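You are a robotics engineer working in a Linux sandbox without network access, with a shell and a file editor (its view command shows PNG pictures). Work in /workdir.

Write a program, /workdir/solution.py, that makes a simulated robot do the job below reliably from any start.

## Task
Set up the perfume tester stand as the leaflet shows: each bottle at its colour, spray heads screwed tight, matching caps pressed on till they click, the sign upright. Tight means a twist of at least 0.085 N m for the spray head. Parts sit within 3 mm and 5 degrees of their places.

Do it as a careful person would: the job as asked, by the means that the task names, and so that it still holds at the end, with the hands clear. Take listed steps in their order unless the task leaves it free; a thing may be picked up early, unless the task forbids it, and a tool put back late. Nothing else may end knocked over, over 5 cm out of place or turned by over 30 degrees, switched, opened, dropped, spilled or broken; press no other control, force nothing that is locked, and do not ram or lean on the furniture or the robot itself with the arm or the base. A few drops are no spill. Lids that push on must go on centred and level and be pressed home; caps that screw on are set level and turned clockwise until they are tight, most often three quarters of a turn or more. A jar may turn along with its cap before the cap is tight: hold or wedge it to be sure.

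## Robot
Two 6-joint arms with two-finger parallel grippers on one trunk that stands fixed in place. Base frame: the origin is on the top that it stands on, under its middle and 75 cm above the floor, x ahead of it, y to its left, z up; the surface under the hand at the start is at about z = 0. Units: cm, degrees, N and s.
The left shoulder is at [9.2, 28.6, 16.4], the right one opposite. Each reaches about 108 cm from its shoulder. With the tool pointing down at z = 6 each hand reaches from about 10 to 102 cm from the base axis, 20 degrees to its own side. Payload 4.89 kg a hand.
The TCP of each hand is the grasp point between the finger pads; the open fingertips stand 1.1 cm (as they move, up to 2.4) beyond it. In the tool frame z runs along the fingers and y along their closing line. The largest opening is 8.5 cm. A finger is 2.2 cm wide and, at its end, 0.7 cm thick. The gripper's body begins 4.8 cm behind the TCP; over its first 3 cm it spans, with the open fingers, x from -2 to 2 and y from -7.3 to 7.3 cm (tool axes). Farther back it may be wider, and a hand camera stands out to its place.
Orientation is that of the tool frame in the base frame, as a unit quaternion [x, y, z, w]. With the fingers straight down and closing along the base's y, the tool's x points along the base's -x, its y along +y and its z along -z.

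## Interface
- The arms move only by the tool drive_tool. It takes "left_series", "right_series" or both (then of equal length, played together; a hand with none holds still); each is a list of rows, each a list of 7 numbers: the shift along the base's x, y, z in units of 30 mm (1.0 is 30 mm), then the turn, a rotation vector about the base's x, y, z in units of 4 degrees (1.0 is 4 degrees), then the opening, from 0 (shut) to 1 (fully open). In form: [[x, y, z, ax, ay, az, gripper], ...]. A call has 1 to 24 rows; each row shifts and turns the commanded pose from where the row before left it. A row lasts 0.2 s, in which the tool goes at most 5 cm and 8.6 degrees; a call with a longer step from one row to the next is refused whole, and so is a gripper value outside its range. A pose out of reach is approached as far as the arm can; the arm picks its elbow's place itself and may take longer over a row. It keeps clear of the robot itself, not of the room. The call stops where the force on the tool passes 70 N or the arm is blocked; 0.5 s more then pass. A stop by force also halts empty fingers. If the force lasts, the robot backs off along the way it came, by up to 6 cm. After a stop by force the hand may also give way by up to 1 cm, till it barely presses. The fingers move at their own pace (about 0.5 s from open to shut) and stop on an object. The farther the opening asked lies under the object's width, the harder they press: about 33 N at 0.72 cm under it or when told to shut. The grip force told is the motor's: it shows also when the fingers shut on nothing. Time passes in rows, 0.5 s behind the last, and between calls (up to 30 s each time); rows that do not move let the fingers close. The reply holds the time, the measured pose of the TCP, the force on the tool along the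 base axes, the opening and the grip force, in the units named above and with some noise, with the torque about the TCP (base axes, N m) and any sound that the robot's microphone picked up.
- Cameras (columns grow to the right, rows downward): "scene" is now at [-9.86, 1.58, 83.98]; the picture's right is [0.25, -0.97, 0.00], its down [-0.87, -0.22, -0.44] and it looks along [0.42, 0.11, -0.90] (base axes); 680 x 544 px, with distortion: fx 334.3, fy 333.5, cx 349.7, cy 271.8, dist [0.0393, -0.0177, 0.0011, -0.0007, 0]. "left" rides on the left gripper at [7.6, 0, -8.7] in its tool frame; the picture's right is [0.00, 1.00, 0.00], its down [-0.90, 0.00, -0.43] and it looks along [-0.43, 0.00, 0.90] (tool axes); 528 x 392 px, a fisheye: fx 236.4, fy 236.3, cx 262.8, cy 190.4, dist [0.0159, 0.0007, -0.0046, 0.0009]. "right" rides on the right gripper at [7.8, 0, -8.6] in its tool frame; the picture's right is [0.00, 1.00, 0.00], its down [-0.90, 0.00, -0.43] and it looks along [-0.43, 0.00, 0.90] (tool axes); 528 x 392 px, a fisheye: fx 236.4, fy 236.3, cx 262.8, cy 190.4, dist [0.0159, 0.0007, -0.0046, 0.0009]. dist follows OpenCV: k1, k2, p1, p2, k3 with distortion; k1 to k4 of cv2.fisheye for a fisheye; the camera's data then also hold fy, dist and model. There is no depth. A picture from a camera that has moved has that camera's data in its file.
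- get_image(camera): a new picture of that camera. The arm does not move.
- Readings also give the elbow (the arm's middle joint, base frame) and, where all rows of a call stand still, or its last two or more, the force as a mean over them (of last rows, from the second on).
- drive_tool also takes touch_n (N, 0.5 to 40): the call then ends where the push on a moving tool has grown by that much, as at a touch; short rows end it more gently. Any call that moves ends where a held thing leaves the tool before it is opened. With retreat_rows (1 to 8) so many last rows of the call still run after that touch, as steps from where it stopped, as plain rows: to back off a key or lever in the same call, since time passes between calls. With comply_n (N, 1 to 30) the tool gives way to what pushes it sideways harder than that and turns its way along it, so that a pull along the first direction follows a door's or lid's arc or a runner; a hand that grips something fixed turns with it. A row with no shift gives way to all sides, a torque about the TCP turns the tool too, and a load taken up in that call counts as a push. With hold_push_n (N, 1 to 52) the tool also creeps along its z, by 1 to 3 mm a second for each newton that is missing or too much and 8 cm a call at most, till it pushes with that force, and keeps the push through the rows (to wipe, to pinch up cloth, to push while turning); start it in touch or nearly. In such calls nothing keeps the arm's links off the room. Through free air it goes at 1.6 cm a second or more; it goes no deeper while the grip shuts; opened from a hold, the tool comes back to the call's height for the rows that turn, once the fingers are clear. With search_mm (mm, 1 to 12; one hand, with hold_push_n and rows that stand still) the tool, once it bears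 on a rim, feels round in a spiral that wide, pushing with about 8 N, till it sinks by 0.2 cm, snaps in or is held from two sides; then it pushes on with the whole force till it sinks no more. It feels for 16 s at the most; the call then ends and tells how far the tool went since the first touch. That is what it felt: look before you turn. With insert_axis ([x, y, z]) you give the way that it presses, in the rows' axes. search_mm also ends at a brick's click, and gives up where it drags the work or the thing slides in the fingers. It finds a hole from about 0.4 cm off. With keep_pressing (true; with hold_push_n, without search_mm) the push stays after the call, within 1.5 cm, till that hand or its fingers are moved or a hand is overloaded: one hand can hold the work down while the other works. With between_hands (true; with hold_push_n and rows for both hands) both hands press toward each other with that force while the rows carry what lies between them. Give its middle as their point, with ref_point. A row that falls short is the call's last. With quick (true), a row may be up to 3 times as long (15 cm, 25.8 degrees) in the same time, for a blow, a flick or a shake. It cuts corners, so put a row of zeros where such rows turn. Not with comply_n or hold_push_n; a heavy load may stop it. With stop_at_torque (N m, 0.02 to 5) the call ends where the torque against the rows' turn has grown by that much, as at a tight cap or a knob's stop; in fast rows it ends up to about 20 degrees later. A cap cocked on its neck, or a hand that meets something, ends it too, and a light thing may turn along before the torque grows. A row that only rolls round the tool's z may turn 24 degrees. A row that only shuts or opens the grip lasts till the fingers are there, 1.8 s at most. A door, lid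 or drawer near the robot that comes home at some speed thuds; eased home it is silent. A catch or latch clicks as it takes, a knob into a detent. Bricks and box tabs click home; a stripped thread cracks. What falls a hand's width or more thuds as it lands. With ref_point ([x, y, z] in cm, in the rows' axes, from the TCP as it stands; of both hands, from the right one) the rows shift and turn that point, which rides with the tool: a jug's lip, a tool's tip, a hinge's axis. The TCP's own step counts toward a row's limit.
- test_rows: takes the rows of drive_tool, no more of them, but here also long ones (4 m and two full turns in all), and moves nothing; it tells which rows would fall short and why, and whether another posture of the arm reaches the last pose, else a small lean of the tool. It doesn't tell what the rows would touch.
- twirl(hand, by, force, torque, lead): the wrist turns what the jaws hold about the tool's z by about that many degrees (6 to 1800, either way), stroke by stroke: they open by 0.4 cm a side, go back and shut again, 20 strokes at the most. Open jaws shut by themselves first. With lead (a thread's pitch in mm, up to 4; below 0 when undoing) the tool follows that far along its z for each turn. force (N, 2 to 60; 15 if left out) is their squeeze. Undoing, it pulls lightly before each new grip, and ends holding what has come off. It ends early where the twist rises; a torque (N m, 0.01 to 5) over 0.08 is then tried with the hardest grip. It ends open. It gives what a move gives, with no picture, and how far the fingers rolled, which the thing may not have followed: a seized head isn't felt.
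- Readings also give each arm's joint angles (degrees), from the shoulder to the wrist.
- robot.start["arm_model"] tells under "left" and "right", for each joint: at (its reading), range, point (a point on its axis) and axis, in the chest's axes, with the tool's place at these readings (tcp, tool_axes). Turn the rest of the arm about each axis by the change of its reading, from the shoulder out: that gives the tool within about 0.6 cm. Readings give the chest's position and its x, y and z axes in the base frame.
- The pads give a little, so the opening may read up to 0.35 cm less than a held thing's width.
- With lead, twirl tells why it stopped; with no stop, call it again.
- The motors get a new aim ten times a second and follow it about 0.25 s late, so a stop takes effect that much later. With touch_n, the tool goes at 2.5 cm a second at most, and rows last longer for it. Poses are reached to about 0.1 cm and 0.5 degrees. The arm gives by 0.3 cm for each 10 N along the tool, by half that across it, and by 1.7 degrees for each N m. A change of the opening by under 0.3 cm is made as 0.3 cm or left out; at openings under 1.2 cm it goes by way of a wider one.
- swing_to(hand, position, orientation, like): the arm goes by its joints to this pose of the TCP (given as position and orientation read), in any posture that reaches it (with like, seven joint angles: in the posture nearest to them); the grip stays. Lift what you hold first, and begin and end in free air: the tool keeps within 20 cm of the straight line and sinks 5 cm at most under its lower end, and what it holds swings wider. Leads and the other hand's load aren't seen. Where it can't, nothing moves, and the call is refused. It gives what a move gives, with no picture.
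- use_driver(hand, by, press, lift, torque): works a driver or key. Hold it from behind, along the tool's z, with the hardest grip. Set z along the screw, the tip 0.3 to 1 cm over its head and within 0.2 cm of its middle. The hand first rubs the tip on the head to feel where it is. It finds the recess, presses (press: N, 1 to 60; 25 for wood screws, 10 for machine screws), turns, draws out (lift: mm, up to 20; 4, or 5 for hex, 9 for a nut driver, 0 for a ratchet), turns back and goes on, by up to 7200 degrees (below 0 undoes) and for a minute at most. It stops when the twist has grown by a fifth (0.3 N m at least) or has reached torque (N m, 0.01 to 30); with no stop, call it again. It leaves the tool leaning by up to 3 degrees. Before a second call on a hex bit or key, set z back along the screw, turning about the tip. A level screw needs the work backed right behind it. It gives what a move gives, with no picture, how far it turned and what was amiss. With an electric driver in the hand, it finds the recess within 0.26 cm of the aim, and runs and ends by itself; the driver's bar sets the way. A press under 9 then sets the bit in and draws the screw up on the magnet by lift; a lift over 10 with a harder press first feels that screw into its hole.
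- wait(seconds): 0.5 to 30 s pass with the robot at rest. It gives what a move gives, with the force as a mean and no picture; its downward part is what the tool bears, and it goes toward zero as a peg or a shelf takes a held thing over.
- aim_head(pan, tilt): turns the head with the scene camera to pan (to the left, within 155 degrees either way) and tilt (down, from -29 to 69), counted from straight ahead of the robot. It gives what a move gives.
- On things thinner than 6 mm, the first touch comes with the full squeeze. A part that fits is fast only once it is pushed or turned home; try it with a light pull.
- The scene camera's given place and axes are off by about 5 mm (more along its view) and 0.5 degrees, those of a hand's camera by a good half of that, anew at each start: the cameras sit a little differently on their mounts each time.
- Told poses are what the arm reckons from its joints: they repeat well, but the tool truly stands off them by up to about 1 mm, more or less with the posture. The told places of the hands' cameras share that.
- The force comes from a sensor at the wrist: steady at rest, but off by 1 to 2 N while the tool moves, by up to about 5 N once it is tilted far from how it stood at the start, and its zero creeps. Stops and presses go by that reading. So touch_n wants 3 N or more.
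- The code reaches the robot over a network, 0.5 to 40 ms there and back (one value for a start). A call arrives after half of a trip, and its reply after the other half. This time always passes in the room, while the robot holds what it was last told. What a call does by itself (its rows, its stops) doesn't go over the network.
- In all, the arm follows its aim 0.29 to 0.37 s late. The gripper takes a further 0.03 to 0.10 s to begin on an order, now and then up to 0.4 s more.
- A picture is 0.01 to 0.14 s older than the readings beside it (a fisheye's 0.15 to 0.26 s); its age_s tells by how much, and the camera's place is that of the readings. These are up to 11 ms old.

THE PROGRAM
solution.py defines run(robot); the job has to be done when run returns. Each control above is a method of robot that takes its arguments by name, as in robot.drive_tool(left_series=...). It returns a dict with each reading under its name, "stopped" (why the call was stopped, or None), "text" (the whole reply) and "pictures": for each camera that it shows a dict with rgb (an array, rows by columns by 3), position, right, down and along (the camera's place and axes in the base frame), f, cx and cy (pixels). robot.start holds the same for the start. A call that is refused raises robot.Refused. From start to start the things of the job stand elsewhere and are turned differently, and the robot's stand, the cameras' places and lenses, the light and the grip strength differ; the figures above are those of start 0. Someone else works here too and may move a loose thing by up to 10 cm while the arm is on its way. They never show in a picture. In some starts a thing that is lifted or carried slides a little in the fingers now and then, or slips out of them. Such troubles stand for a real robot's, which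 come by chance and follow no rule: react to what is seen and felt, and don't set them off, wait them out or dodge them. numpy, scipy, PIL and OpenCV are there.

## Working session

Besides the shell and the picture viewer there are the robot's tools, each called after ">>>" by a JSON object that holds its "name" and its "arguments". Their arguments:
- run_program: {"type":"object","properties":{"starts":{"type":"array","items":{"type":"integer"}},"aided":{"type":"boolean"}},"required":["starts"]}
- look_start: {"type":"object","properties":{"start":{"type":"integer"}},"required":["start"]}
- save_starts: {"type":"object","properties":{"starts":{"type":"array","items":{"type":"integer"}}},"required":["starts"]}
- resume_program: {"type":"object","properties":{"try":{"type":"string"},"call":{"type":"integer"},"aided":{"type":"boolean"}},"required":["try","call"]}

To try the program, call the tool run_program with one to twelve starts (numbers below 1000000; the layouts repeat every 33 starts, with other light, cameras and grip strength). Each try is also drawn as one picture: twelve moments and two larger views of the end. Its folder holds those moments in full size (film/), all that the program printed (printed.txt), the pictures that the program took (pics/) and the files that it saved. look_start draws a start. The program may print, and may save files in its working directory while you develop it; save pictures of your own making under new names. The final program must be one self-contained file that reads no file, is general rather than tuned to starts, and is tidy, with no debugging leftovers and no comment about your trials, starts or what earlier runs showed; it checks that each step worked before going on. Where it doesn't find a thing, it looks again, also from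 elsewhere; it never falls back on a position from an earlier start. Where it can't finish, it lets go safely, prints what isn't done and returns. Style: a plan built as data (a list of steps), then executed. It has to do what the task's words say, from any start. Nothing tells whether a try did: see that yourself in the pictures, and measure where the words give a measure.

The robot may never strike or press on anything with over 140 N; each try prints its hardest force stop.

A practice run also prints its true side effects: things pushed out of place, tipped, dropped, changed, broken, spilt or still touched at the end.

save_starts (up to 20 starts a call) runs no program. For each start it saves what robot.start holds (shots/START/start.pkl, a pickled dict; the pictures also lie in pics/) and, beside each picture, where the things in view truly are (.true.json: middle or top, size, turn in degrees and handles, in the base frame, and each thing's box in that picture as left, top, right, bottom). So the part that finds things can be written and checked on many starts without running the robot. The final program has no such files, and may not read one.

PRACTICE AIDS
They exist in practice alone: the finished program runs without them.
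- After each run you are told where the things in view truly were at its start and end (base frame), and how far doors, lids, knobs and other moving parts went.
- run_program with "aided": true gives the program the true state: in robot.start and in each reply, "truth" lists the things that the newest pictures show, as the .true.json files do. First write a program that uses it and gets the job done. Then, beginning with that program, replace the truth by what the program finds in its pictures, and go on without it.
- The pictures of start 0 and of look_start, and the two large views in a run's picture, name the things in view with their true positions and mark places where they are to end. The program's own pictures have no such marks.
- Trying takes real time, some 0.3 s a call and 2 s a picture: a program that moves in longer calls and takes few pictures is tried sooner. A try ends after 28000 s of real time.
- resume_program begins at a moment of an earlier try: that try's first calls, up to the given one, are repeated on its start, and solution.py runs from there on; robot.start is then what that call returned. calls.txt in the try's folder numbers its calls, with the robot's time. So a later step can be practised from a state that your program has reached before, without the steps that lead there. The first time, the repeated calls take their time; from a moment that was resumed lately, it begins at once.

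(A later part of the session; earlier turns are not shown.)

```bash
cd /workdir; cat src/p7*.py src/p8*.py
```

```text
# ---------------------------------------------------------------------------------- the scene

TRANSIT_GAP, LEAST_GAP, FINGER_ROOM = 2.0, 0.1, 0.3
PART_HEIGHT, CLUTTER_HEIGHT = BOARD_TOP + BOTTLE_HEIGHT, 28.0
WORK_AREA = 16, 43  # along x
PARKING = {"left": pointing_down((57, 33, 46)), "right": pointing_down((6, -82, 46), -110)}
SWEEPS = (  # x, y, z and backward lean of the tool for the pictures of a survey; the later ones look from elsewhere
    ((40, 40, 30.5, 22), (40, 24, 30.5, 22), (40, 8, 30.5, 22), (40, -12, 30.5, 22), (30, -12, 30.5, 0), (30, 12, 30.5, 0),
     (32, 36, 30.5, 0)),
    ((34, 46, 24, 22), (36, 32, 24, 10), (38, 17, 24, 22), (38, 1, 24, 10), (36, -20, 28, 10), (24, -16, 28, 22),
     (22, 2, 26, 22), (24, 18, 24, 22), (27, 30, 24, 12)))
WANTED = [("bottle", colour, 1) for colour in COLOURS] + [("cap", colour, 1) for colour in COLOURS] + [("head", None, 4)]


def way_out(pose):
    """The direction in which the fingers come to a part and leave with it."""
    return pose[:3, 2] if tilt(pose) < 30 else Z


class TableMap:
    """Where the cloth was seen.  All else is clutter: a steep hill, and beyond the work area a wall that leans back."""

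    def __init__(self):
        self.low = np.array([-6, -60, 0])
        self.cells = self.low + np.stack(np.meshgrid(np.arange(90), np.arange(140), [0], indexing="ij"), axis=-1)[:, :, 0]
        self.bare = np.zeros(self.cells.shape[:2], bool)
        self.room = np.full(self.bare.shape, -CLUTTER_HEIGHT)

    def covered_by(self, things, height, margin):
        return np.any([thing.distance(self.cells + Z * height) < margin for thing in things], axis=0)

    def add(self, views, things):
        points = self.cells.reshape(-1, 3)
        cloth, counts = np.zeros((2, len(points)))
        for view in views:
            shown, rows, columns = view.shows(points, things)
            cloth += shown * view.paints[PAINTS.index("cloth"), rows, columns]
            counts += shown
        bare = (cloth > 0.5 * counts).reshape(self.bare.shape) | self.covered_by(things, 0.4, 1.5)
        self.bare |= ndimage.binary_opening(ndimage.binary_closing(bare, iterations=2), iterations=2)
        edge = np.flatnonzero(self.bare.sum(0) > 10).max()
        free = self.bare.copy()
        free[:, edge - 2:edge + 12] = True  # the air beside the table's edge
        self.room = ndimage.distance_transform_edt(free) - ndimage.distance_transform_edt(~free)

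    def distance(self, points):
        x, y, height = np.moveaxis(points - self.low, -1, 0)
        beyond = ramp(points[..., 0] - WORK_AREA[1], 0, 6)
        room = ndimage.map_coordinates(self.room, [x - beyond * height / 3, y], order=1, mode="nearest") + (1 - beyond) * height / 3
        return np.minimum(height, np.maximum(0.95 * room, height - CLUTTER_HEIGHT))

    def free_spots(self, things, count):
        """Level places with the most room around them, apart from each other."""
        board = self.covered_by([thing for thing in things if thing.kind == "board"], 0.4, 0)
        step = ndimage.binary_dilation(board) & ~ndimage.binary_erosion(board)
        room = ndimage.distance_transform_edt(self.bare & ~step & ~self.covered_by(things, 2.0, 0.8))
        room[(self.cells[..., 0] < WORK_AREA[0]) | (self.cells[..., 0] > WORK_AREA[1])] = 0
        for _ in range(count):
            best = np.unravel_index(room.argmax(), room.shape)
            if room[best] < 3.5:
                return
            yield self.cells[best]
            room[np.linalg.norm(self.cells - self.cells[best], axis=2) < 8] = 0


class Scene:
    """All that is known of the room, and the moves through it that touch nothing."""

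    def __init__(self, robot):
        self.hands = {name: Hand(robot, name) for name in PARKING}
        self.things, self.table, self.mast = [], TableMap(), Thing("mast", np.eye(4))
        self.seated = {}  # (kind, colour of the place): the thing and its pose in the stand's frame
        self.freshly_surveyed = False

    def other(self, hand):
        return next(other for other in self.hands.values() if other is not hand)

    def all_of(self, kind, colour=None):
        return [thing for thing in self.things if thing.kind == kind and colour in (None, thing.colour)]

    def the(self, kind, colour=None):
        if not self.all_of(kind, colour):
            raise Setback(f"the {Thing(kind, None, colour)} is nowhere to be seen")
        return self.all_of(kind, colour)[0]

    def besides(self, *things):
        return [thing for thing in self.things if thing not in things]

    def at_rest(self, but=None):
        return [thing for thing in self.besides(but) if not thing.held]

    def loose(self, thing):
        return not (thing.held or thing.kind in FIXTURES or thing in [seated for seated, _ in self.seated.values()])

    def follow_stand(self):
        for thing, local in self.seated.values():
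            thing.pose = self.the("stand").pose @ local

    # ------------------------------------------------------------------------------ keeping clear

    def gaps(self, hand, poses, width, ignore=None, load=None, leeway=0.0):
        """For each tool pose, the least room around the hand; minus infinity where the robot itself is in the way.

        The load is given as points in the tool's frame.  The leeway narrows the margins to the robot itself.
        """
        near, links, spare = hand.arm.body(poses, width)
        usable = spare > -leeway
        gaps, poses, near, links = np.full(len(poses), -np.inf), poses[usable], near[usable], links[usable]
        near[..., 3] += 0.03 * np.maximum(np.linalg.norm(near[..., :3] - poses[:, None, :3, 3], axis=2) - 3, 0)
        bulk = np.concatenate([near[:, (near[:1, :, 3] > 1.5).any(0)], links], axis=1)
        if load is not None:
            near = np.concatenate([near, np.pad(to_world(poses, load), ((0, 0), (0, 0), (0, 1)))], axis=1)
        centres, reach = near[..., :3].copy(), near[..., 3] + 2 * TRANSIT_GAP
        room = self.table.distance(centres)
        for thing in self.besides(ignore, hand.load):
            close = cdist([thing.centre], centres.reshape(-1, 3)).reshape(room.shape) < thing.shape.reach + reach
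            room[close] = np.minimum(room[close], thing.distance(centres[close]))
        other = self.other(hand)
        theirs = np.concatenate(other.arm.body(other.pose[None], other.width)[:2], axis=1)[0]
        theirs = np.vstack([theirs[theirs[:, 3] > 1.5], [*to_world(other.pose, -4 * Z), 8]])
        apart = (cdist(bulk[..., :3].reshape(-1, 3), theirs[:, :3]) - theirs[:, 3]).min(1).reshape(bulk.shape[:2]) - bulk[..., 3]
        spare = np.min([apart.min(1) - 2.5, (self.mast.distance(centres) - near[..., 3]).min(1) - 1.5,
                        (self.mast.distance(links[..., :3]) - links[..., 3]).min(1) - 0.3], axis=0)
        gaps[usable] = np.where(spare > -leeway, (room - near[..., 3]).min(1), -np.inf)
        return gaps

    def opening_for(self, hand, tool, width, thing):
        """An opening that leaves the fingers about as much room outside as inside."""
        poses = np.array([shift(way_out(thing.pose) * height) @ tool for height in (0, 1, 3)])
        roomy = (room for room in (0.7, 0.55, 0.4) if self.gaps(hand, poses, width + 2 * room, thing, leeway=2).min() > room - 0.2)
        return min(width + 2 * next(roomy, FINGER_ROOM), FULL_OPENING)

    def headroom(self, thing, place):
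        """How high over the place the thing is well clear of all around it."""
        points = to_world(place, hull_points(thing.kind))
        clear = (height for height in np.arange(2, 9, 0.25)
                 if all(other.distance(points + Z * height).min() > 1.5 for other in self.besides(thing)))
        return next(clear, 9)

    def route(self, hand, goal, width):
        """The lowest clear way to the goal, as poses that rise, and poses that cross and come down.

        A long way stays over the height of any part, as one may have been moved into it.
        """
        start, wide = hand.pose, max(width, hand.width)
        load = np.zeros((0, 3)) if hand.load is None else to_local(hand.grip, hull_points(hand.load.kind))
        lowest = min(start[2, 3], goal[2, 3])
        if np.linalg.norm((goal - start)[:2, 3]) > 8:
            points = np.vstack([load, gripper_balls(FULL_OPENING)[:, :3]])
            lowest = max(lowest, PART_HEIGHT + TRANSIT_GAP - min((points @ pose[2, :3]).min() for pose in (start, goal)))
        for leeway, height, curved in product((0, 0.6), np.arange(lowest, 54, 3), (False, True)):
            first, last = (raised(pose, max(height - pose[2, 3], 0)) for pose in (start, goal))
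            gaps = partial(self.gaps, hand, load=load, leeway=leeway)
            if gaps(np.array([first, last]), wide).min() < TRANSIT_GAP:
                continue
            across = hand.arm.glide(first, last, curved)
            if gaps(across, wide).min() >= TRANSIT_GAP and gaps(straight(last, goal, 1.5), width).min() >= LEAST_GAP:
                return straight(start, first), np.concatenate([across, across[-1:], straight(last, goal)])
        return None

    def go(self, hand, goals, opening=None):
        """Goes to the first of the goals that has a clear way; gives its number."""
        for number, goal in enumerate(goals):
            route = self.route(hand, goal, hand.width if opening is None else opening)
            if route is not None:
                if row_lengths(hand.pose, route[0][-1]) > 0.05:
                    hand.move(route[0])
                hand.opening = hand.opening if opening is None else opening
                hand.move(route[1])
                return number
        raise Setback(f"the {hand.name} hand has no clear way")

    def park(self, hand):
        if hand.load is None and row_lengths(hand.pose, PARKING[hand.name]) > 1:
            self.go(hand, [PARKING[hand.name]], FULL_OPENING)

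    def bring_in(self, hand):
        """Gets the other hand out of the way and this one's camera ready."""
        self.park(self.other(hand))
        if not hand.calibrated:
            self.calibrate(hand, [])

    # ------------------------------------------------------------------------------ looking

    def look_from(self, hand, poses):
        """Pictures from those of the poses, or from a little higher, that the hand can get to."""
        views = []
        for pose in poses:
            goals = [raised(pose, by) for by in (0, 4, 8, 14)]
            opening = FULL_OPENING if hand.load is None else None
            if any(self.route(hand, goal, opening or hand.width) for goal in goals):
                self.go(hand, goals, opening)
                views.append(hand.look(close=False))
                if hand.load is not None:
                    views[-1].cover(hand.load)
        if len(views) < 2:
            raise Setback(f"the {hand.name} hand has no clear way to look around")
        return views

    def look_at(self, hand, thing, then):
        """A close picture of the thing from where it shows best and the next pose is near."""
        poses = np.array([pointing_down(to_world(then, Z * 2), yaw) @ turn(Y, lean) @ shift(-Z * distance)
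                          for yaw, lean, distance in product(range(0, 360, 30), (-15, 0, 20), (7, 10, 14, 19))])
        poses = poses[self.gaps(hand, poses, FULL_OPENING) > TRANSIT_GAP]
        points, costs = to_world(thing.pose, hull_points(thing.kind)), []
        for pose in poses:
            eye = to_world(pose, hand.eye)
            hidden = np.any([other.depth(eye, unit(points - eye), 0.1) < np.linalg.norm(points - eye, axis=1) - 0.5
                             for other in self.besides(thing)], axis=0)
            roll = np.ptp(np.nan_to_num(hand.arm.joints(np.array([pose, then]))[:, 5]))
            costs.append(hidden.mean() + 0.02 * np.linalg.norm(eye - thing.centre) + 0.0006 * roll)
        self.go(hand, poses[np.argsort(costs)[:12]], FULL_OPENING)
        return hand.look()

    def confirm(self, view, thing, spread):
        """Brings the thing's pose up to date from a close picture that must bear it out."""
        rating, pose = rated_fit([view], thing.at(thing.pose), self.besides(thing), spread, (8, 5, 3, 2))
        if rating < 0.35:
            raise Setback(f"the {thing} isn't where it was")
        thing.pose = pose

    def check_neighbours(self, view, thing):
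        """Makes sure that no loose part has been moved since the survey, and may be in the fingers' way."""
        for other in filter(self.loose, self.besides(thing)):
            if np.linalg.norm(other.centre - thing.centre) < 16 and not self.freshly_surveyed:
                trial, rest = other.at(other.pose), self.besides(other)
                fit([view], [trial], rest, RESTING, (4, 2))
                shares = view.support(trial, rest)
                if len(shares) > 30 and shares.mean() < 0.25:
                    raise Setback(f"the {other} isn't where it was")

    def calibrate(self, hand, views):
        """Finds how the camera sits on its mount, from pictures of the stand with the wrist turned three ways."""
        stand = self.the("stand")
        middle = stand.pose[:3, 3]
        bearing = heading(middle - hand.arm.base) + 14 * hand.arm.side
        views = views + self.look_from(hand, [pointing_down(middle + Z * height, bearing + yaw) @ shift(-4 * X)
                                              for yaw, height in ((-90, 17), (0, 26), (90, 17))])
        others = self.at_rest()
        if self.other(hand).calibrated:
            fit(views, [stand], others, (0.01, 0.01, 0, 0, 0, 0.02), (10, 8, 6, 4, 3, 2, 1.5), with_mount=True)
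        else:
            fit(views, [stand, self.the("board")], others, SLIDING, (8, 6, 4, 3, 2, 1.5), with_mount=True)
        if support(views[-3:], stand, others) < 0.5:
            hand.mount = np.zeros(6)
            raise Setback("the stand isn't where it was")
        hand.calibrated = True

    def missing(self):
        return [(kind, colour, count - len(self.all_of(kind, colour))) for kind, colour, count in WANTED
                if len(self.all_of(kind, colour)) < count]

    def survey(self, hand):
        """Checks all that is known and looks for all that isn't, from further places while something is missing."""
        self.park(self.other(hand))
        for sweep in SWEEPS:
            views = self.look_from(hand, [pointing_down(place) @ turn(Y, lean) for *place, lean in sweep])
            if self.update_fixtures(views):
                self.table.add(views, self.at_rest())
                if not hand.calibrated:
                    self.calibrate(hand, views)
                self.update_parts(views)
                self.table.add(views, self.at_rest())
                if not self.missing() and self.all_of("sign"):
                    break
        self.freshly_surveyed = True

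    def update_fixtures(self, views):
        for kind in FIXTURES:
            for fixture in self.all_of(kind):
                fit(views, [fixture], self.at_rest(), SLIDING, (6, 4, 3, 2))
                if support(views, fixture, self.at_rest()) < 0.5:
                    self.things.remove(fixture)
            if not self.all_of(kind):
                found = find(Space(views, [], 0.8, 4), kind, None, [thing for thing in self.things if thing.kind in FIXTURES])
                if not found:
                    return False
                fit(views, found, [], SLIDING, (3, 2))
                self.things += found
        self.follow_stand()
        return True

    def update_parts(self, views):
        for place, (thing, _) in list(self.seated.items()):
            shares = np.concatenate([view.support(thing, self.at_rest()) for view in views])
            felt = thing.kind == "head" or thing.clicked
            if not felt and len(shares) > 40 and shares.mean() < 0.22:
                del self.seated[place]
        for thing in filter(self.loose, list(self.things)):
            rating, thing.pose = rated_fit(views, thing.at(thing.pose), self.at_rest(thing), RESTING, (3, 2))
            if rating < ENOUGH_SUPPORT[thing.kind] + 0.07 or thing.kind == "sign":  # the sign may lean another way by now
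                self.things.remove(thing)
        if not self.all_of("sign"):
            self.things += find_sign(views, self.the("board"), self.the("stand"), self.at_rest())
        if self.missing():
            space = Space(views, self.at_rest(), 0.4, 11)
            for kind, colour, count in self.missing():
                self.things += find(space, kind, colour, self.at_rest(), count)


# ---------------------------------------------------------------------------------- grasps

HOVER = 5.0
GRIP_PLACES = {  # kind: width, height of the grip point, and how far the fingertips go past it from above
    "bottle": (BOTTLE_WIDTH, 4.9, 0.8), "cap": (CAP_WIDTH, 2.5, 0.45), "head": (COLLAR_WIDTH, 5.3, 0.4)}
SEATING_LEAN = {"bottle": 15, "cap": 15, "head": 75, "sign": 0}
MOVE_COST, RIGHT_HAND_COST = 1.0, 1.5


@dataclass(eq=False)
class Grasp:
    """A tool pose in a part's frame.  The lean is that of the fingers from the part's axis."""
    pose: np.ndarray
    width: float
    lean: float
    cost: float = 0.0


def end_pinches(low, high, past, cost, roll=0, aside=0.0):
    """The two grasps that close along a part's axis on what lies between two heights, for where no other fits."""
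    middle, length = shift(Z * (low + high) / 2) @ turn(Z, roll) @ turn(X, 90), high - low
    return [Grasp(middle @ turn(Z, side) @ shift(aside, 0, past - fingertip(length)), length, 90, cost) for side in (0, 180)]


@lru_cache
def grasps(kind):
    if kind == "sign":
        return [Grasp(pointing_down((x, 0, SIGN_HEIGHT - 0.6), yaw), SIGN_THICKNESS, 0, abs(x) / 4)
                for x, yaw in product((0, -2, 2), (0, 180))]
    (width, height, depth), found = GRIP_PLACES[kind], []
    for lean in range(-165, 181, 15):
        sine, cosine = np.abs([np.sin(np.radians(lean)), np.cos(np.radians(lean))])
        above_table = (width / 2 - 0.28 - 1.1 * cosine) / max(sine, 1e-6)
        deep = depth + 0.5 * sine if above_table < -0.15 else min(depth + 0.5 * sine, above_table)
        for past, cost in ((deep, max(0.3 - deep, 0)), (deep - 0.65, 0.5))[:1 + (sine > 0.9)]:
            pose = shift(Z * height) @ turn(Y, 180 + lean) @ shift(Z * (past - fingertip(width)))
            found.append(Grasp(pose, width, abs(lean), cost + 0.002 * abs(lean)))
    if kind == "head":  # on the collar, just over the button, or else beside the tube
        for aside in (0, -0.5, 0.5, -0.95, 0.95):
            found += end_pinches(COLLAR_FOOT - 0.1, COLLAR_TOP - 0.1, -0.64, 0.8 + 0.2 * abs(aside), aside=aside)
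        for aside in (-1.4, 1.4):
            found += end_pinches(COLLAR_FOOT, HEAD_HEIGHT, 0.45, 1.8, aside=aside)
    elif kind == "cap":
        found += end_pinches(0, CAP_HEIGHT, 0.85, 1.5)
    else:
        found += [Grasp(pointing_down((aside, 0, height - depth + fingertip(width))), width, 0, 0.6) for aside in (-0.8, 0.8)]
        for roll in range(-30, 46, 15):
            found += end_pinches(0, BOTTLE_HEIGHT, 0.9, 2.5, roll=roll)
    return found


@lru_cache
def spins(kind):
    """The turns about its axis that leave a part as it was."""
    return np.array([turn(Z, angle) for angle in np.arange(0, 360, {"bottle": 90, "cap": 15, "head": 7.5, "sign": 360}[kind])])


def squared_up(thing):
    """The pose of a round part with its x level, so that one of its spins has level fingers."""
    level = np.cross(Z, thing.axis)
    if thing.kind in ("bottle", "sign") or np.linalg.norm(level) < 0.02:
        return thing.pose
    return thing.pose @ turn(Z, heading(level @ thing.pose[:3, :3]))


def grasp_costs(scene, hand, thing, pose, choices):
    """For each grasp and spin, the tool pose that holds the thing at this pose, and how awkward that is."""
    tools = pose @ spins(thing.kind) @ np.array([grasp.pose for grasp in choices])[:, None]
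    widths = np.array([grasp.width for grasp in choices])
    leans, closing = 180 - tilt(tools), np.abs(tools[..., 2, 1])
    costs = np.where((leans < 72) & (closing < 0.45), 0.008 * leans + closing, np.inf)
    roomiest = np.full(costs.shape, 1.3)
    for width, height in product(set(widths), (None, 0, 0.7, 2, 4, 7, 11, 15)):
        left = (costs < np.inf) & (widths == width)[:, None]
        if left.any():
            opening, rise = (width, 0) if height is None else (width + 2 * FINGER_ROOM, height)
            gaps = scene.gaps(hand, shift(way_out(pose) * min(rise, HOVER) + Z * max(rise - HOVER, 0)) @ tools[left], opening, thing)
            costs[left] += np.where(gaps < LEAST_GAP, np.inf, 0)
            roomiest[left] = np.minimum(roomiest[left], np.maximum(gaps, 0) + (rise == 0))
    return tools, costs + 1.4 * (1.3 - roomiest) ** 2


def place_costs(scene, hand, thing, pose):
    """For each grasp, how awkward it is at best with the thing at this pose."""
    return grasp_costs(scene, hand, thing, pose, grasps(thing.kind))[1].min(1)


# ---------------------------------------------------------------------------------- planning

@dataclass
class Move:
    """The next move of a part: the cost of all its moves, and of each grasp from the destination on."""
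    cost: float
    hand: Hand
    destination: np.ndarray
    onward: np.ndarray
    last: bool


def resting_places(scene, thing, count=5):
    """Poses in which the part could be put down on the way."""
    turns = [turn(Z, yaw) @ turn(X, 90) for yaw in range(0, 360, 45)]
    if thing.kind != "head":
        turns = [np.eye(4), turn(Z, 45)][:1 + (thing.kind == "bottle")] + turns[::2]
    spots = list(scene.table.free_spots(scene.besides(thing), count))
    if not spots:
        raise Setback(f"there is no room to put the {thing} down")
    poses = np.array([shift(spot) @ turned @ shift(-thing.shape.centre) for spot in spots for turned in turns])
    places = list(settled(thing.kind, poses, scene.things))
    if thing.kind == "head":
        holes = [scene.the("board").pose @ shift(RACK_ROW, (k - 1.5) * RACK_PITCH, RACK_TOP - COLLAR_FOOT) for k in range(4)]
        places += [hole for hole in holes if all(other.distance(to_world(hole, Z * 7.6)) > 1.5 for other in scene.besides(thing))]
    return places


def plan_moves(scene, thing, seat, hands):
    """The first of the cheapest moves, three at most, that bring the thing to its seat.

    With no seat given, the first move puts it aside, where it can be taken up well.
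    """
    own = np.array([grasp.cost for grasp in grasps(thing.kind)])
    unfit = np.array([np.inf if grasp.lean > SEATING_LEAN[thing.kind] else max(-grasp.pose[2, 0], 0)  # the camera aims best from above
                      for grasp in grasps(thing.kind)])

    def costs_at(pose):
        return np.array([place_costs(scene, hand, thing, pose) for hand in hands])

    aside, moving = seat is None, MOVE_COST + own + np.array([[RIGHT_HAND_COST * (hand.name == "right")] for hand in hands])
    start, places, onward = costs_at(squared_up(thing)), [seat], [moving + unfit + (0 if aside else costs_at(seat))]
    if (aside or (start + onward[0]).min() > 2.2 * MOVE_COST) and start.min() < np.inf:
        places += resting_places(scene, thing)
        resting = [costs_at(place) for place in places[1:]]
        for _ in range(2):
            best = np.min(onward, axis=0)
            onward = onward[:1] + [moving + costs + (costs + best).min() for costs in resting]
    totals = start + np.array(onward)
    totals[0] += np.inf if aside else 0
    place, number, _ = np.unravel_index(totals.argmin(), totals.shape)
    return Move(totals.min(), hands[number], places[place], onward[place][number], place == 0)
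```

```bash
cd /workdir; cat src/p9*.py
```

```text
# ---------------------------------------------------------------------------------- the job

SEAT_HEIGHTS = {"bottle": POCKET_FLOOR, "head": 3.4, "cap": 7.43}
TIGHT_HEAD_HEIGHT, TIGHTENING_TORQUE, THREAD_PITCH = 2.8, 0.11, 2.5
LEAST_TURN, MOST_TURN = 300, 1400
SLOT_PLAY = 2.3


@dataclass(frozen=True)
class Step:
    action: str
    kind: str = None
    colour: str = None

    def __str__(self):
        return f"{self.action} the {Thing(self.kind, None, self.colour)}" if self.kind else self.action


PLAN = [Step("survey"),
        *(Step("seat", "bottle", colour) for colour in COLOURS),
        *(Step(action, "head", colour) for colour in COLOURS for action in ("seat", "tighten")),
        *(Step(action, "cap", colour) for colour in COLOURS for action in ("seat", "press")),
        Step("seat", "sign"),
        Step("straighten", "sign"),
        Step("check")]
TRIES_PER_STEP = 6


def seat_in_stand(kind, colour):
    return slot_place() if kind == "sign" else shift(pocket_x(colour), POCKET_ROW, SEAT_HEIGHTS[kind])


def over_pocket(colour, height, width):
    """Tool poses in the stand's frame that have the fingertips, shut to this width, at this height over a pocket."""
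    return [pointing_down((pocket_x(colour), POCKET_ROW, height + fingertip(width)), yaw) for yaw in range(0, 360, 30)]


def nearest_spin(thing, pose):
    """The pose, spun as the thing allows, that differs least from how the thing is turned now."""
    poses = pose @ spins(thing.kind)
    return poses[np.linalg.norm(turn_between(thing.pose, poses), axis=1).argmin()]


def sits_at(thing, pose):
    """Whether the part is so near its seat that it can only be in it."""
    return np.linalg.norm(thing.centre - thing.at(pose).centre) < 0.45 and angle_between(thing.axis, pose[:3, 2]) < 5


class Job:
    """The actions that the plan's steps name, and what they are made of."""

    def __init__(self, robot):
        self.scene, self.done, self.failed_grasps = Scene(robot), set(), []
        self.left, self.right = self.scene.hands["left"], self.scene.hands["right"]

    # ------------------------------------------------------------------------------ moving parts

    def reach_for(self, hand, thing, onward):
        """Looks at the thing from nearby and brings the open fingers around it; gives the grasp."""
        scene, choices = self.scene, grasps(thing.kind)

        def ranked():
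            tools, costs = grasp_costs(scene, hand, thing, squared_up(thing), choices)
            costs += onward[:, None] + 0.0008 * np.abs(np.nan_to_num(hand.arm.joints(tools.reshape(-1, 4, 4))[:, 5])).reshape(costs.shape)
            costs += sum(0.5 * (np.linalg.norm((tools - failed)[..., :3, 3], axis=2) < 0.3) for failed in self.failed_grasps)
            order = [np.unravel_index(k, costs.shape) for k in np.argsort(costs, axis=None)[:12] if costs.flat[k] < np.inf]
            if not order:
                raise Setback(f"there is no room to grasp the {thing}")
            return [(choices[index[0]], tools[index]) for index in order]

        scene.bring_in(hand)
        view = scene.look_at(hand, thing, ranked()[0][1])
        scene.confirm(view, thing, IN_HOLDER if thing.kind == "sign" else RESTING)
        scene.check_neighbours(view, thing)
        hover = shift(way_out(thing.pose) * HOVER)
        for grasp, tool in ranked():
            opening = scene.opening_for(hand, tool, grasp.width, thing)
            if scene.route(hand, hover @ tool, opening):
                scene.go(hand, [hover @ tool], opening)
                self.failed_grasps.append(tool)  # till the thing is lifted
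                if hand.feel_to(tool, force=6, step=0.5) > 0.35:
                    hand.move_to(hover @ tool, 1.5)
                    raise Setback(f"the fingers met something on their way to the {thing}")
                return grasp
        raise Setback(f"there is no clear way to the {thing}")

    def pick(self, hand, thing, onward):
        grasp = self.reach_for(hand, thing, onward)
        lift = shift(way_out(thing.pose) * HOVER)
        hand.take(thing, grasp.pose, grasp.width)
        self.scene.freshly_surveyed = False
        hand.move_to(lift @ hand.pose, 1.0)
        self.failed_grasps.pop()

    def carry_over(self, hand, places):
        """Takes the load to just above the best of the places; gives that place."""
        scene, load, options = self.scene, hand.load, []
        for place in places:
            tools, costs = grasp_costs(scene, hand, load, place, [Grasp(hand.grip, hand.held_width, 0)])
            costs += 0.0008 * np.abs(np.nan_to_num(hand.arm.joints(tools[0])[:, 5]))
            options += [(cost, tool, place) for cost, tool in zip(costs[0], tools[0]) if cost < np.inf]
        options = sorted(options, key=lambda option: option[0])[:12]
        number = scene.go(hand, (raised(tool, scene.headroom(load, place)) for _, tool, place in options))
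        return options[number][2]

    def release(self, hand):
        hand.let_go(self.scene.opening_for(hand, hand.pose, hand.held_width + 0.1, hand.load))
        hand.move_to(raised(hand.pose, HOVER + 1), 1.5)

    def set_down(self, hand, places):
        """Puts the load down at one of the places, by touch."""
        load, place = hand.load, self.carry_over(hand, places)
        with suppress(Setback):
            hand.check_grip(hand.look(), self.scene.besides(load))
        goal = nearest_spin(load, place) @ hand.grip
        hand.move_to(raised(goal, hand.pose[2, 3] - goal[2, 3]))
        hand.feel_to(raised(goal, 0.6), step=0.5)
        hand.feel_to(raised(goal, -0.15), step=0.15)
        self.release(hand)
        load.pose = nearest_spin(load, place)

    def line_up(self, hand, fixture, place_of):
        """Brings the load exactly over its place, measuring both in one picture; gives the tool's pose there."""
        scene, load = self.scene, hand.load
        for _ in range(3):
            view = hand.look()
            hand.check_grip(view, scene.besides(load))
            scene.confirm(view, fixture, SLIDING)
            scene.follow_stand()
            goal = nearest_spin(load, place_of()) @ hand.grip
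            before, above = hand.pose, raised(goal, scene.headroom(load, place_of()))
            hand.move_to(above)
            if np.linalg.norm((above - before)[:2, 3]) < 0.25 and np.linalg.norm(turn_between(before, above)) < 2:
                break
        return goal

    def lower_part(self, hand, goal, slack, force):
        """Lowers the load to the goal, feeling for the way in at each rim that it lands on; tells whether it is in."""
        for _ in range(2):
            hand.feel_to(raised(goal, -0.1), force)
            rim = hand.pose[2, 3] - goal[2, 3]
            height = rim if rim < slack else hand.push(force, 3, search_mm=3) - goal[2, 3]
            if height < slack or rim - height < 2:
                break
            hand.move_to(raised(goal, height + 0.5), 0.3)
        return height < slack

    def lower_sign(self, hand, goal, depth):
        """Slips one corner of the sign into the slot, then the rest; tells whether it is in.

        The camera sees the sign edge on, so it is first squared up on the rim, which also tells its height.
        """
        seat, corner = goal @ inverse(hand.grip), np.array([SIGN_WIDTH / 2, 0, 0])

        def tool(inward, across, sunk, slant):
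            return seat @ shift(-inward, across, depth - sunk) @ turn_about(corner, Y, slant) @ hand.grip

        on_rim = tool(0, 0.72, 0, 0)
        hand.move_to(raised(on_rim, hand.pose[2, 3] - on_rim[2, 3]))
        hand.feel_to(raised(on_rim, -0.5))
        hand.grip = raised(hand.grip, hand.push(12) - on_rim[2, 3])
        hand.move(np.array([tool(0, 0.72, -0.6, 0), tool(0.35, 0, -0.6, 4), tool(0.35, 0, -0.2, 4)]))
        sways = zip(np.linspace(-0.1, 0.3, 15), np.resize((0, 0.12, 0.12, 0, -0.12, -0.12), 15))
        corner_in = [tool(0.35, across, sunk, 4) for sunk, across in sways] + [tool(inward, 0, 0.6, 4) for inward in (0.35, 0.1, -0.15)]
        hand.follow(np.array(corner_in), touch_n=10)
        hand.follow(np.array([tool(-0.1, 0, 0.6, slant) for slant in (3, 2, 1, 0)]), touch_n=8)
        return hand.feel_to(tool(0, 0, depth + 0.1, 0), force=8, step=0.2) < 0.4

    def insert(self, hand, fixture, place_of):
        """Puts the load into its place on the fixture and lets go."""
        load = hand.load
        self.carry_over(hand, [place_of()])
        for _ in range(3):
            goal = self.line_up(hand, fixture, place_of)
            above = hand.pose
            if load.kind == "sign":
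                inside = self.lower_sign(hand, goal, SLOT_DEPTH if fixture.kind == "stand" else HOLDER_TOP - BOARD_TOP)
            else:
                inside = self.lower_part(hand, goal, *{"bottle": (0.4, 6), "head": (0.3, 5), "cap": (0.6, 12)}[load.kind])
            if inside:
                return self.release(hand)
            hand.move_to(raised(hand.pose, above[2, 3] - hand.pose[2, 3]), 1.0)
        raise Setback(f"the {load} won't go into its place")

    def hover_over(self, hand, tools, opening):
        """Goes over the nearest of the tool poses, given in the stand's frame, and checks where the stand is.

        Gives that pose in the base frame, and the picture.
        """
        scene, stand = self.scene, self.scene.the("stand")
        scene.bring_in(hand)
        tools = sorted(tools, key=lambda tool: np.linalg.norm(turn_between(hand.pose, stand.pose @ tool)))
        tool = tools[scene.go(hand, [raised(stand.pose @ tool, HOVER) for tool in tools], opening)]
        view = hand.look()
        scene.confirm(view, stand, SLIDING)
        scene.follow_stand()
        hand.move_to(raised(stand.pose @ tool, HOVER))
        return stand.pose @ tool, view

    def return_sign(self, hand):
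        board = self.scene.the("board")
        self.scene.bring_in(hand)
        self.insert(hand, board, lambda: holder_place(board))

    def move_aside(self, thing, hands):
        """Takes the thing to a free place; tells whether there was a way to."""
        move = plan_moves(self.scene, thing, None, hands)
        if move.cost < np.inf:
            self.pick(move.hand, thing, move.onward)
            self.set_down(move.hand, [move.destination])
        return move.cost < np.inf

    def behind_sign(self):
        """The parts that lie at the foot of the sign's holder."""
        sign = Thing("sign", holder_place(self.scene.the("board")))
        return [part for part in filter(self.scene.loose, self.scene.things) if part.kind != "sign" and tilt(part.pose) > 30
                and sign.distance(to_world(part.pose, body_points(part.kind))).min() < 6]

    def clear_behind_sign(self):
        """The right hand stands the sign aside and holds it while the left takes out what lies at its foot."""
        scene, hand, sign = self.scene, self.right, self.scene.the("sign")
        if hand.load is None:
            self.pick(hand, sign, np.array([grasp.cost for grasp in grasps("sign")]))
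            spots = sorted(scene.table.free_spots(scene.besides(sign), 8), key=lambda spot: spot[1])
            scene.go(hand, (shift(spot + 2 * Z) @ turn(Z, yaw) @ hand.grip for spot in spots for yaw in (-90, 0, 180, 90)))
            hand.feel_to(raised(hand.pose, -2.3))
        parts = self.behind_sign()
        for _ in range(2):
            parts = [part for part in parts if not self.move_aside(part, [self.left])]
        self.return_sign(hand)
        self.survey()

    def make_room(self, thing):
        """Takes a neighbour away, if possible one that alone keeps the fingers from the thing."""
        scene, hands = self.scene, (self.left, self.right)

        def rank(other):
            scene.things.remove(other)
            cost = min(place_costs(scene, hand, thing, squared_up(thing)).min() for hand in hands)
            scene.things.append(other)
            return cost + 3 * (other.kind == "sign"), np.linalg.norm(other.centre - thing.centre)

        neighbours = [other for other in filter(scene.loose, scene.besides(thing)) if other.distance(thing.centre) < 12]
        for other in sorted(neighbours, key=rank):
            if other.kind != "sign" and self.move_aside(other, hands):
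                return
            if other.kind == "sign" and thing in self.behind_sign():
                return self.clear_behind_sign()
        raise Setback(f"there is no room to grasp the {thing}")

    def handiest_part(self, step, seat):
        scene, own = self.scene, np.array([grasp.cost for grasp in grasps(step.kind)])
        parts = list(filter(scene.loose, scene.all_of(step.kind, None if step.kind == "head" else step.colour)))
        if not parts:
            raise Setback(f"the {Thing(step.kind, None, step.colour)} is nowhere to be seen")
        return min(parts, key=lambda part: -1 if sits_at(part, seat) else (place_costs(scene, self.left, part, squared_up(part)) + own).min())

    def best_move(self, thing, seat):
        move = plan_moves(self.scene, thing, seat, [self.left])
        if move.cost > 6 * MOVE_COST:
            move = plan_moves(self.scene, thing, seat, [self.left, self.right])
        return move

    # ------------------------------------------------------------------------------ the steps

    def survey(self, _step=None):
        self.scene.survey(self.left)
        self.done -= {step for step in PLAN if step.kind and (step.kind, step.colour) not in self.scene.seated}

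    def seat(self, step):
        """Brings a part to its place in the stand, by way of other places where it can't go there at once."""
        scene, local, thing = self.scene, seat_in_stand(step.kind, step.colour), None
        for _ in range(8):
            stand = scene.the("stand")
            if thing not in scene.things:
                thing = self.handiest_part(step, stand.pose @ local)
            if sits_at(thing, stand.pose @ local):
                scene.seated[step.kind, step.colour] = thing, local
                return scene.follow_stand()
            move = self.best_move(thing, stand.pose @ local)
            if move.cost == np.inf:
                self.make_room(thing)
                continue
            self.pick(move.hand, thing, move.onward)
            if move.last:
                self.insert(move.hand, stand, lambda: stand.pose @ local)
                thing.pose = nearest_spin(thing, stand.pose @ local)
            else:
                self.set_down(move.hand, [move.destination])
        raise Setback(f"the {thing} isn't in its place")

    def tighten(self, step):
        """Screws the spray head on till the wrist feels the torque, which mustn't come too soon."""
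        scene, hand, place = self.scene, self.left, (step.kind, step.colour)
        head, tools = scene.seated[place][0], over_pocket(step.colour, SEAT_HEIGHTS["head"] + COLLAR_FOOT + 0.4, COLLAR_WIDTH)
        hand.feel_to(self.hover_over(hand, tools, COLLAR_WIDTH + 1.2)[0], force=6, step=0.5)
        del scene.seated[place]
        hand.take(head, inverse(head.pose) @ hand.pose, COLLAR_WIDTH)
        hand.let_go(COLLAR_WIDTH + 1.2)
        stopped = None
        while not stopped and head.screwed < MOST_TURN:
            stopped = hand.call("twirl", hand=hand.name, by=360, force=15, torque=TIGHTENING_TORQUE, lead=THREAD_PITCH)
            head.screwed += hand.reply["fingers rolled"]
        if "torque" in (stopped or "") and head.screwed > LEAST_TURN:
            scene.seated[place] = head, shift(pocket_x(step.colour), POCKET_ROW, TIGHT_HEAD_HEIGHT)
            scene.follow_stand()
            return hand.move_to(raised(hand.pose, HOVER + 1), 1.5)
        hand.call("twirl", hand=hand.name, by=-head.screwed - 90, lead=-THREAD_PITCH)
        hand.take(head, inverse(head.pose) @ hand.pose, COLLAR_WIDTH)
        head.screwed = 0
        hand.move_to(raised(hand.pose, HOVER + 2), 1.0)
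        raise Setback(f"the {head} hasn't gone onto its thread")

    def press(self, step):
        """Presses the cap with the shut fingertips till it clicks."""
        hand, (cap, _) = self.left, self.scene.seated[step.kind, step.colour]
        tool, _ = self.hover_over(hand, over_pocket(step.colour, SEAT_HEIGHTS["cap"] + CAP_HEIGHT, 0), 0)
        hand.touched = cap
        hand.feel_to(raised(tool, -0.3))
        for force in (15, 28, 40, 52):
            if not cap.clicked:
                hand.push(force)
        hand.move_to(raised(tool, HOVER), 1.5)
        if not cap.clicked:
            raise Setback(f"the {cap} hasn't clicked")

    def straighten(self, step):
        """The slot lets the sign lean a little either way; shutting the fingers on it stands it straight."""
        scene, hand, place = self.scene, self.left, (step.kind, step.colour)
        sign, stand = scene.seated[place][0], scene.the("stand")
        leans = [slot_place(lean) for lean in (0, -SLOT_PLAY, SLOT_PLAY)]
        for tries_left in (3, 2, 1, 0):
            hand.call("wait", seconds=4)  # it rocks for a while
            tool, view = self.hover_over(hand, [slot_place() @ grasp.pose for grasp in grasps("sign")[:2]], 3.0)
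            ratings = [rated_fit([view], sign.at(stand.pose @ lean), scene.besides(sign), IN_SLOT, (4, 2))[0] for lean in leans]
            likeliest = np.argmax([max(ratings[0], 0.35), *ratings[1:]])
            scene.seated[place] = sign, leans[likeliest]
            if likeliest == 0 or not tries_left:
                return scene.follow_stand()
            hand.feel_to(tool, step=0.5)
            hand.set_fingers(0)
            hand.set_fingers(2.0)
            hand.move_to(raised(tool, HOVER), 1.5)

    def check(self, step):
        """Looks the finished stand over; what isn't in its place goes back on the plan."""
        self.survey()
        if self.done | {step} != set(PLAN):
            raise Setback("not all is in its place")

    # ------------------------------------------------------------------------------ setbacks

    def empty_hand(self, hand):
        if hand.load is not None and hand.load.kind == "sign":
            self.return_sign(hand)
        elif hand.load is not None:
            self.scene.survey(hand)
            self.set_down(hand, resting_places(self.scene, hand.load))

    def recover(self):
        """Empties the hands and looks around.  A sign that the right hand holds aside stays there till last."""
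        self.empty_hand(self.left)
        aside = self.right.load in self.scene.all_of("sign")
        if not aside:
            self.empty_hand(self.right)
        self.survey()
        if aside:
            self.clear_behind_sign()

    def finish(self):
        """Puts down what is still held, right where it is if need be, and takes both hands away."""
        for hand in (self.left, self.right):
            with suppress(Setback):
                self.empty_hand(hand)
            with suppress(Setback):
                if hand.load is not None:
                    hand.feel_to(raised(hand.pose, 2 - hand.pose[2, 3]))
                    self.release(hand)
                self.scene.park(hand)


def run(robot):
    job, setbacks, troubled = Job(robot), dict.fromkeys(PLAN, 0), False
    while step := next((step for step in PLAN if step not in job.done), None):
        try:
            if troubled:
                job.recover()
                troubled = False
            else:
                getattr(job, step.action)(step)
                job.done.add(step)
        except (Setback, ValueError) as setback:
            print(f"{step}: {setback}")
            setbacks[step] += 1
            troubled = True
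            if setbacks[step] >= TRIES_PER_STEP:
                break
    job.finish()
    undone = [str(step) for step in PLAN if step not in job.done]
    print("Not done: " + ", ".join(undone) if undone else "The tester stand is set up.")
```

```bash
cd /workdir; cat dev/hooks.py dev/rv.py dev/offline.py dev/t_plan.py dev/summ.py dev/mk.sh dev/build.sh dev/ed.py
```

```text
# ======== dev hooks (not part of the final program)
import pickle as _pk, time as _tm
_LOG=[]
def _fmt(t): return '%s(%.2f,%.2f,%.2f|%.0f)'%(t,*t.centre,tilt(t.pose))
def dump_scene(scene,name='scene.pkl',start=None):
    _pk.dump(dict(things=[(t.kind,t.colour,t.pose) for t in scene.things],bare=scene.table.bare,room=scene.table.room,mounts={k:h.mount for k,h in scene.hands.items()},
        poses={k:h.pose for k,h in scene.hands.items()},start={k:v for k,v in start.items() if k!='pictures'},eyes={k:start['pictures'][k]['position'] for k in scene.hands}),open(name,'wb'))
_look=Hand.look
def _logged_look(self,close=True):
    r=self.robot.get_image(camera=self.name); pic=r['pictures'][self.name]
    _LOG.append((getattr(self,'tag',''),self.name,self.pose.copy(),self.width,pic,r.get('truth'),self.mount.copy(),
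        [(t.kind,t.colour,t.pose.copy()) for t in _SCENE[0].things] if _SCENE else [],None if self.load is None else (self.load.kind,self.load.colour,self.load.pose.copy())))
    v=View(pic,self,close); v.number=len(_LOG)-1; v.truth=r.get('truth'); return v
Hand.look=_logged_look
_SCENE=[]
_init=Scene.__init__
def _scene_init(self,robot): _init(self,robot); _SCENE[:]=[self]
Scene.__init__=_scene_init
def save_log(robot): _pk.dump(({k:v for k,v in robot.start.items() if k!='pictures'},_LOG),open('log.pkl','wb'))
_call=Hand.call
_SKIP=('left_','right_','time','chest','head pan','left joints','right joints')
def _logged_call(self,control,**kw):
    try: return _call(self,control,**kw)
    finally:
        r=self.reply; ex=[l.replace('the force on the tool changed by as much as','touch').replace('stopped in ','').replace(' hand)',')').replace('tool went since the first touch','went')[:60] for l in r['text'].split('\n') if not l.startswith(_SKIP) and l.strip() and not l.startswith('stops so far')]+([r['heard']] if 'heard' in r else [])
        if ex or 'hold_push_n' in kw: print('   .',r['time'],control if control!='drive_tool' else {k:v for k,v in kw.items() if 'series' not in k and k!='insert_axis'},'z%.2f'%self.pose[2,3],'F',r[self.name+'_force'],*ex)
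Hand.call=_logged_call
_confirm=Scene.confirm
def _logged_confirm(self,view,thing,*a,**k):
    P=thing.pose; c=thing.centre
    try: _confirm(self,view,thing,*a,**k)
    finally: print('   v%d'%view.number,thing,'d',(thing.centre-c).round(2),'%.1f'%np.linalg.norm(turn_between(P,thing.pose)),'s%.2f'%support([view],thing,self.besides(thing)),_terr(view,thing))
def _terr(view,thing):
    T=[np.array(t['centre']) for t in view.truth or [] if ('head' in t['name'] and thing.kind=='head') or (thing.kind in('stand','sign','board') and t['name'].endswith(thing.kind)) or (thing.colour and t['name'].startswith(thing.colour) and t['name'].endswith('cap')==(thing.kind=='cap'))]
    return 'err %s'%(thing.centre-min(T,key=lambda c:np.linalg.norm(c-thing.centre))).round(2) if T else ''
Scene.confirm=_logged_confirm
_cg=Hand.check_grip
def _logged_cg(self,view,others):
    P=self.load.pose; c=self.load.centre
    try: _cg(self,view,others)
    finally: print('   v%d'%view.number,'grip',self.load,'d',((self.load.centre-c)@self.pose[:3,:3]).round(2),(turn_between(P,self.load.pose)@self.pose[:3,:3]).round(1),'s%.2f'%support([view],self.load,others),_terr(view,self.load))
Hand.check_grip=_logged_cg
def _wrap(cls,name,show):
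    f=getattr(cls,name)
    def g(self,*a,**k):
        s=show(self,*a)
        if s: print(s)
        return f(self,*a,**k)
    setattr(cls,name,g)
_T0=_tm.time()
def _now(): return 't%.0f/w%.0f'%(max(h.reply['time'] for h in _SCENE[0].hands.values()),_tm.time()-_T0)
for _n in ('seat','tighten','press','straighten','check'): _wrap(Job,_n,lambda s,st:'## %s %s'%(st,_now()))
_wrap(Hand,'take',lambda s,t,g,w:'  take %s %s lean %.0f/%.0f w%.1f o%.1f g%s'%(s.name,_fmt(t),180-tilt(s.pose),180-tilt(g),w,s.opening,g[:3,3].round(1)))
_wrap(Job,'make_room',lambda s,t:'  make room for %s'%_fmt(t))
_wrap(Hand,'let_go',lambda s,o:'  let go %s'%_fmt(s.load))
_sv=Scene.survey
def _logged_sv(self,hand):
    _sv(self,hand); print('## surveyed',_now(),'v',len(_LOG),'missing',self.missing(),'sign',len(self.all_of('sign')),'seated',len(self.seated))
    dump_scene(self,'scene%d.pkl'%len(_LOG),hand.robot.start)
Scene.survey=_logged_sv
_rf=rated_fit
def rated_fit(views,guess,others,spread,*a):
    r=_rf(views,guess,others,spread,*a)
    if spread is IN_SLOT: print('   v%d lean %.1f s%.2f'%(views[0].number,tilt(r[1]),r[0]),_terr(views[0],guess))
    return r
_run=run
def run(robot):
    np.set_printoptions(suppress=True,linewidth=200)
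    import sys,io
    out=sys.stdout; buf=open('trace.txt','w',buffering=1); sys.stdout=buf
    try: _run(robot)
    except BaseException:
        import traceback; traceback.print_exc(file=buf)
    finally:
        print('END',_now()); sys.stdout=out; buf.close(); save_log(robot)
        print(''.join(l for l in open('trace.txt') if not l.startswith(('  ','##')))[-1200:])
import sys,glob; sys.path.insert(0,'/workdir/dev')
from data import *; from mont import *; from lib import *
np.set_printoptions(linewidth=200,suppress=True,precision=2)
_C={}
def log(run):
    if run not in _C: _C[run]=load(glob.glob('/workdir/runs/%s*'%run)[0])[1]
    return _C[run]
def get(run,n):
    l=log(run)[n]; h=FakeHand(); h.pose,h.width,h.mount=l[2],l[3],l[6]
    v=View(l[4],h,True); v.truth=l[5]; things=[Thing(k,P,c) for k,c,P in l[7]]
    held=None if l[8] is None else [t for t in things if np.allclose(t.pose,l[8][2])][0]
    if held: held.held=True
    return v,things,held
def crop(v,show,others,centre,half=65,s=3,mask=True):
    im=draw(v,show,s,others)
    if mask:
        cs,_=cv2.findContours(cv2.resize(v.clear.astype(np.uint8),None,fx=s,fy=s,interpolation=0),cv2.RETR_LIST,cv2.CHAIN_APPROX_NONE); cv2.drawContours(im,cs,-1,(0,160,0),1)
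    x,y=(v.project(centre[None])[0]*s).astype(int); im=cv2.copyMakeBorder(im,half*s,half*s,half*s,half*s,cv2.BORDER_CONSTANT)
    return im[y:y+2*half*s,x:x+2*half*s]
def nearest(things,kind,p): return min((t for t in things if t.kind==kind),key=lambda t:np.linalg.norm(t.centre-p))
if __name__=='__main__':
    ims=[]
    for a in sys.argv[2:]:
        n,_,k=a.partition(':'); v,T,held=get(sys.argv[1],int(n)); t=held if not k else nearest(T,k,to_world(v.hand.pose,Z*8))
        ims.append(crop(v,[t],T,to_world(t.pose,Z*5) if t.kind=='head' else t.centre))
    mont(ims,3,1)
import sys,time,pickle; sys.path.insert(0,'/workdir/dev')
from data import *; from lib import *; import layouts, lib
np.set_printoptions(linewidth=200,suppress=True,precision=2)
class FakeRobot:
    def __init__(s): s.start=pickle.load(open('/workdir/shots/0/start.pkl','rb'))
def base_scene():
    s=Scene(FakeRobot())
    for k,h in s.hands.items(): h.pose=PARKING[k]
    return s
def table_from(i):
    import os
    f='/workdir/dev/table%d.pkl'%i
    if not os.path.exists(f):
        from t_parts import setup
        T,V,known=setup(RUNS[i]); t=TableMap(); t.add(V[:-3],known); pickle.dump((t.bare,t.room),open(f,'wb'))
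    t=TableMap(); t.bare,t.room=pickle.load(open(f,'rb')); return t
def layout(i,flip=0):
    s=base_scene(); s.table=table_from(5)
    for t in layouts.things(i):
        k,c=kind_of(t['name'])
        if k in (None,'leaflet'): continue
        P=true_pose(t); th=Thing(k,P,c)
        if k=='sign': th.pose=holder_place(Thing('board',shift(30.5,24,0)),0,-4)
        if k in('head','cap','bottle') and t['tilt']>45 and flip: th=about_centre(th,turn(Z,180))
        if not any(o.kind==k and np.linalg.norm(o.centre-th.centre)<0.5 for o in s.things): s.things.append(th)
    if not s.all_of('board'): s.things.append(Thing('board',shift(30.5,24,0)))
    return s
if __name__=='__main__':
    import cv2; from mont import *
    ims=[]
    for i in (0,4,5,9):
        t=table_from(i); im=np.dstack([t.bare*120,(t.room>0)*120+t.bare*100,np.clip(-t.room*15,0,255)]).astype(np.uint8)[::-1,::-1]; ims.append(im)
    mont(ims,2,4)
def saved(run,n=10):
    import glob
    d=pickle.load(open(glob.glob('/workdir/runs/%s*/scene%d.pkl'%(run,n))[0],'rb')); r=FakeRobot(); r.start.update(d['start'])
    s=Scene(r); s.things=[Thing(k,P,c) for k,c,P in d['things']]; s.table.bare,s.table.room=d['bare'],d['room']
    for k,h in s.hands.items(): h.pose=PARKING[k]
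    return s
from offline import *
class Dry(Job):
    def __init__(s,scene): s.scene=scene; s.done=set(); s.failed_grasps=[]; s.left,s.right=scene.hands['left'],scene.hands['right']; s.out=''
    def pick(s,hand,t,onward):
        c=place_costs(s.scene,hand,t,squared_up(t))+onward; g=grasps(t.kind)[c.argmin()]; hand.load=t; s.cur=t
        s.txt='%s%s%s%.1f'%('R' if hand is s.right else '',t.kind[0].upper(),('E' if g.width<2 else 'e') if abs(g.width-GRIP_PLACES.get(t.kind,[0.5])[0])>0.1 else '/%d:'%g.lean,c.min()); s.cost=c.min()
        if c.min()==np.inf: s.out+=' '+s.txt; raise Setback('pick')
    def set_down(s,hand,places): hand.load.pose=places[0]; s.out+=' %s>%.0f'%(s.txt,tilt(places[0])); hand.load=None
    def insert(s,hand,f,place):
        hand.load.pose=place(); hand.load=None
        if s.cost>2.2 or s.txt[0]=='R': s.out+=' '+s.txt
    def clear_behind_sign(s):
        sign=s.scene.the('sign'); parts=s.behind_sign(); s.scene.things.remove(sign); s.out+=' SIGN('
        for _ in range(2): parts=[p for p in parts if not s.move_aside(p,[s.left])]
        s.scene.things.append(sign); s.out+=')'
    def make_room(s,t): s.out+=' room[%s]'%t; Job.make_room(s,t)
def sim(s):
    j=Dry(s)
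    try:
        for st in PLAN:
            if st.action=='seat': j.seat(st)
            if st.action=='tighten':
                h,l=s.seated['head',st.colour]; s.seated['head',st.colour]=h,l@shift(0,0,-0.6); s.follow_stand()
                T=np.array([s.the('stand').pose@t for t in over_pocket(st.colour,8.37,2.36)])
                if (s.gaps(j.left,T,3.6,h)>0.1).sum()<8: j.out+=' twirl%d'%(s.gaps(j.left,T,3.6,h)>0.1).sum()
    except Setback as e: j.out+=' FAIL %s: %s'%(st,e)
    return j.out
if __name__=='__main__':
    for a in sys.argv[1:]:
        t0=time.time()
        if ',' in a: i,f=map(int,a.split(',')); s=layout(i,f); s.table=table_from(4)
        else: s=saved(a)
        print(a,sim(s),'%.0fs'%(time.time()-t0),flush=True)
import sys,glob,re,numpy as np
def nums(s): return [float(x) for x in s.split()]
for f in sorted(glob.glob('/workdir/runs/%s*/trace.txt'%sys.argv[1])):
    L=open(f).read().split('\n'); out=[]; takes=0; turned=[]; acc=0; searches=0; lean=[]; lows=[]
    for l in L:
        if l.startswith('  take'): takes+=1
        m=re.search(r'v(\d+) grip (.*) d \[(.*?)\] \[(.*?)\] s(\S+) ?(?:err \[(.*)\])?',l)
        if m:
            d,r=nums(m[3]),nums(m[4]); e=nums(m[6]) if m[6] else [0]
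            if max(map(abs,d))>0.2 or max(map(abs,r))>1.5 or max(map(abs,e))>0.25 or float(m[5])<0.42: out.append('v%s %s d%s r%s s%s e%s'%(m[1],m[2],d,r,m[5],e))
        m=re.search(r'fingers rolled: (\S+)',l)
        if m:
            acc+=float(m[1])
            if 'stopped' in l: turned.append(int(acc)); acc=0
        if 'search_mm' in l: searches+=1
        m=re.search(r'lean (\S+) s(\S+)',l)
        if m and l.startswith('   v'): lean.append(m[2])
        m=re.search(r'   v(\d+) (?!grip|lean)(.*) d .* s(\d\.\d+)',l)
        if m and float(m[3])<0.48: lows.append('v%s %s %s'%(m[1],m[2],m[3]))
    print(f.split('/')[-2],'takes',takes,'searches',searches,'turned',turned,'lean',' '.join(lean),'low',lows)
    for o in out: print('    ',o)
cd /workdir; sh dev/build.sh; cat dev/lib.py dev/hooks.py $1 > solution.py; python -c "import solution"
cd /workdir; cat src/p1_geometry.py src/p2_shapes.py src/p3_views.py $(ls src/p[4-9]*.py) > dev/lib.py
def sub(path, old, new, count=1):
    path='/workdir/'+path; s=open(path).read(); assert old in s, (path, old); open(path,'w').write(s.replace(old,new,count))
def between(path, a, b, new):
    path='/workdir/'+path; s=open(path).read(); i=s.index(a); j=s.index(b,i+1) if b else len(s); open(path,'w').write(s[:i]+new+s[j:])
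P1,P2,P3,P4,P5,P6,P7,P8,P9=['src/'+n+'.py' for n in 'p1_geometry p2_shapes p3_views p4_finding p5_arm p6_hand p7_scene p8_planner p9_job'.split()]
```

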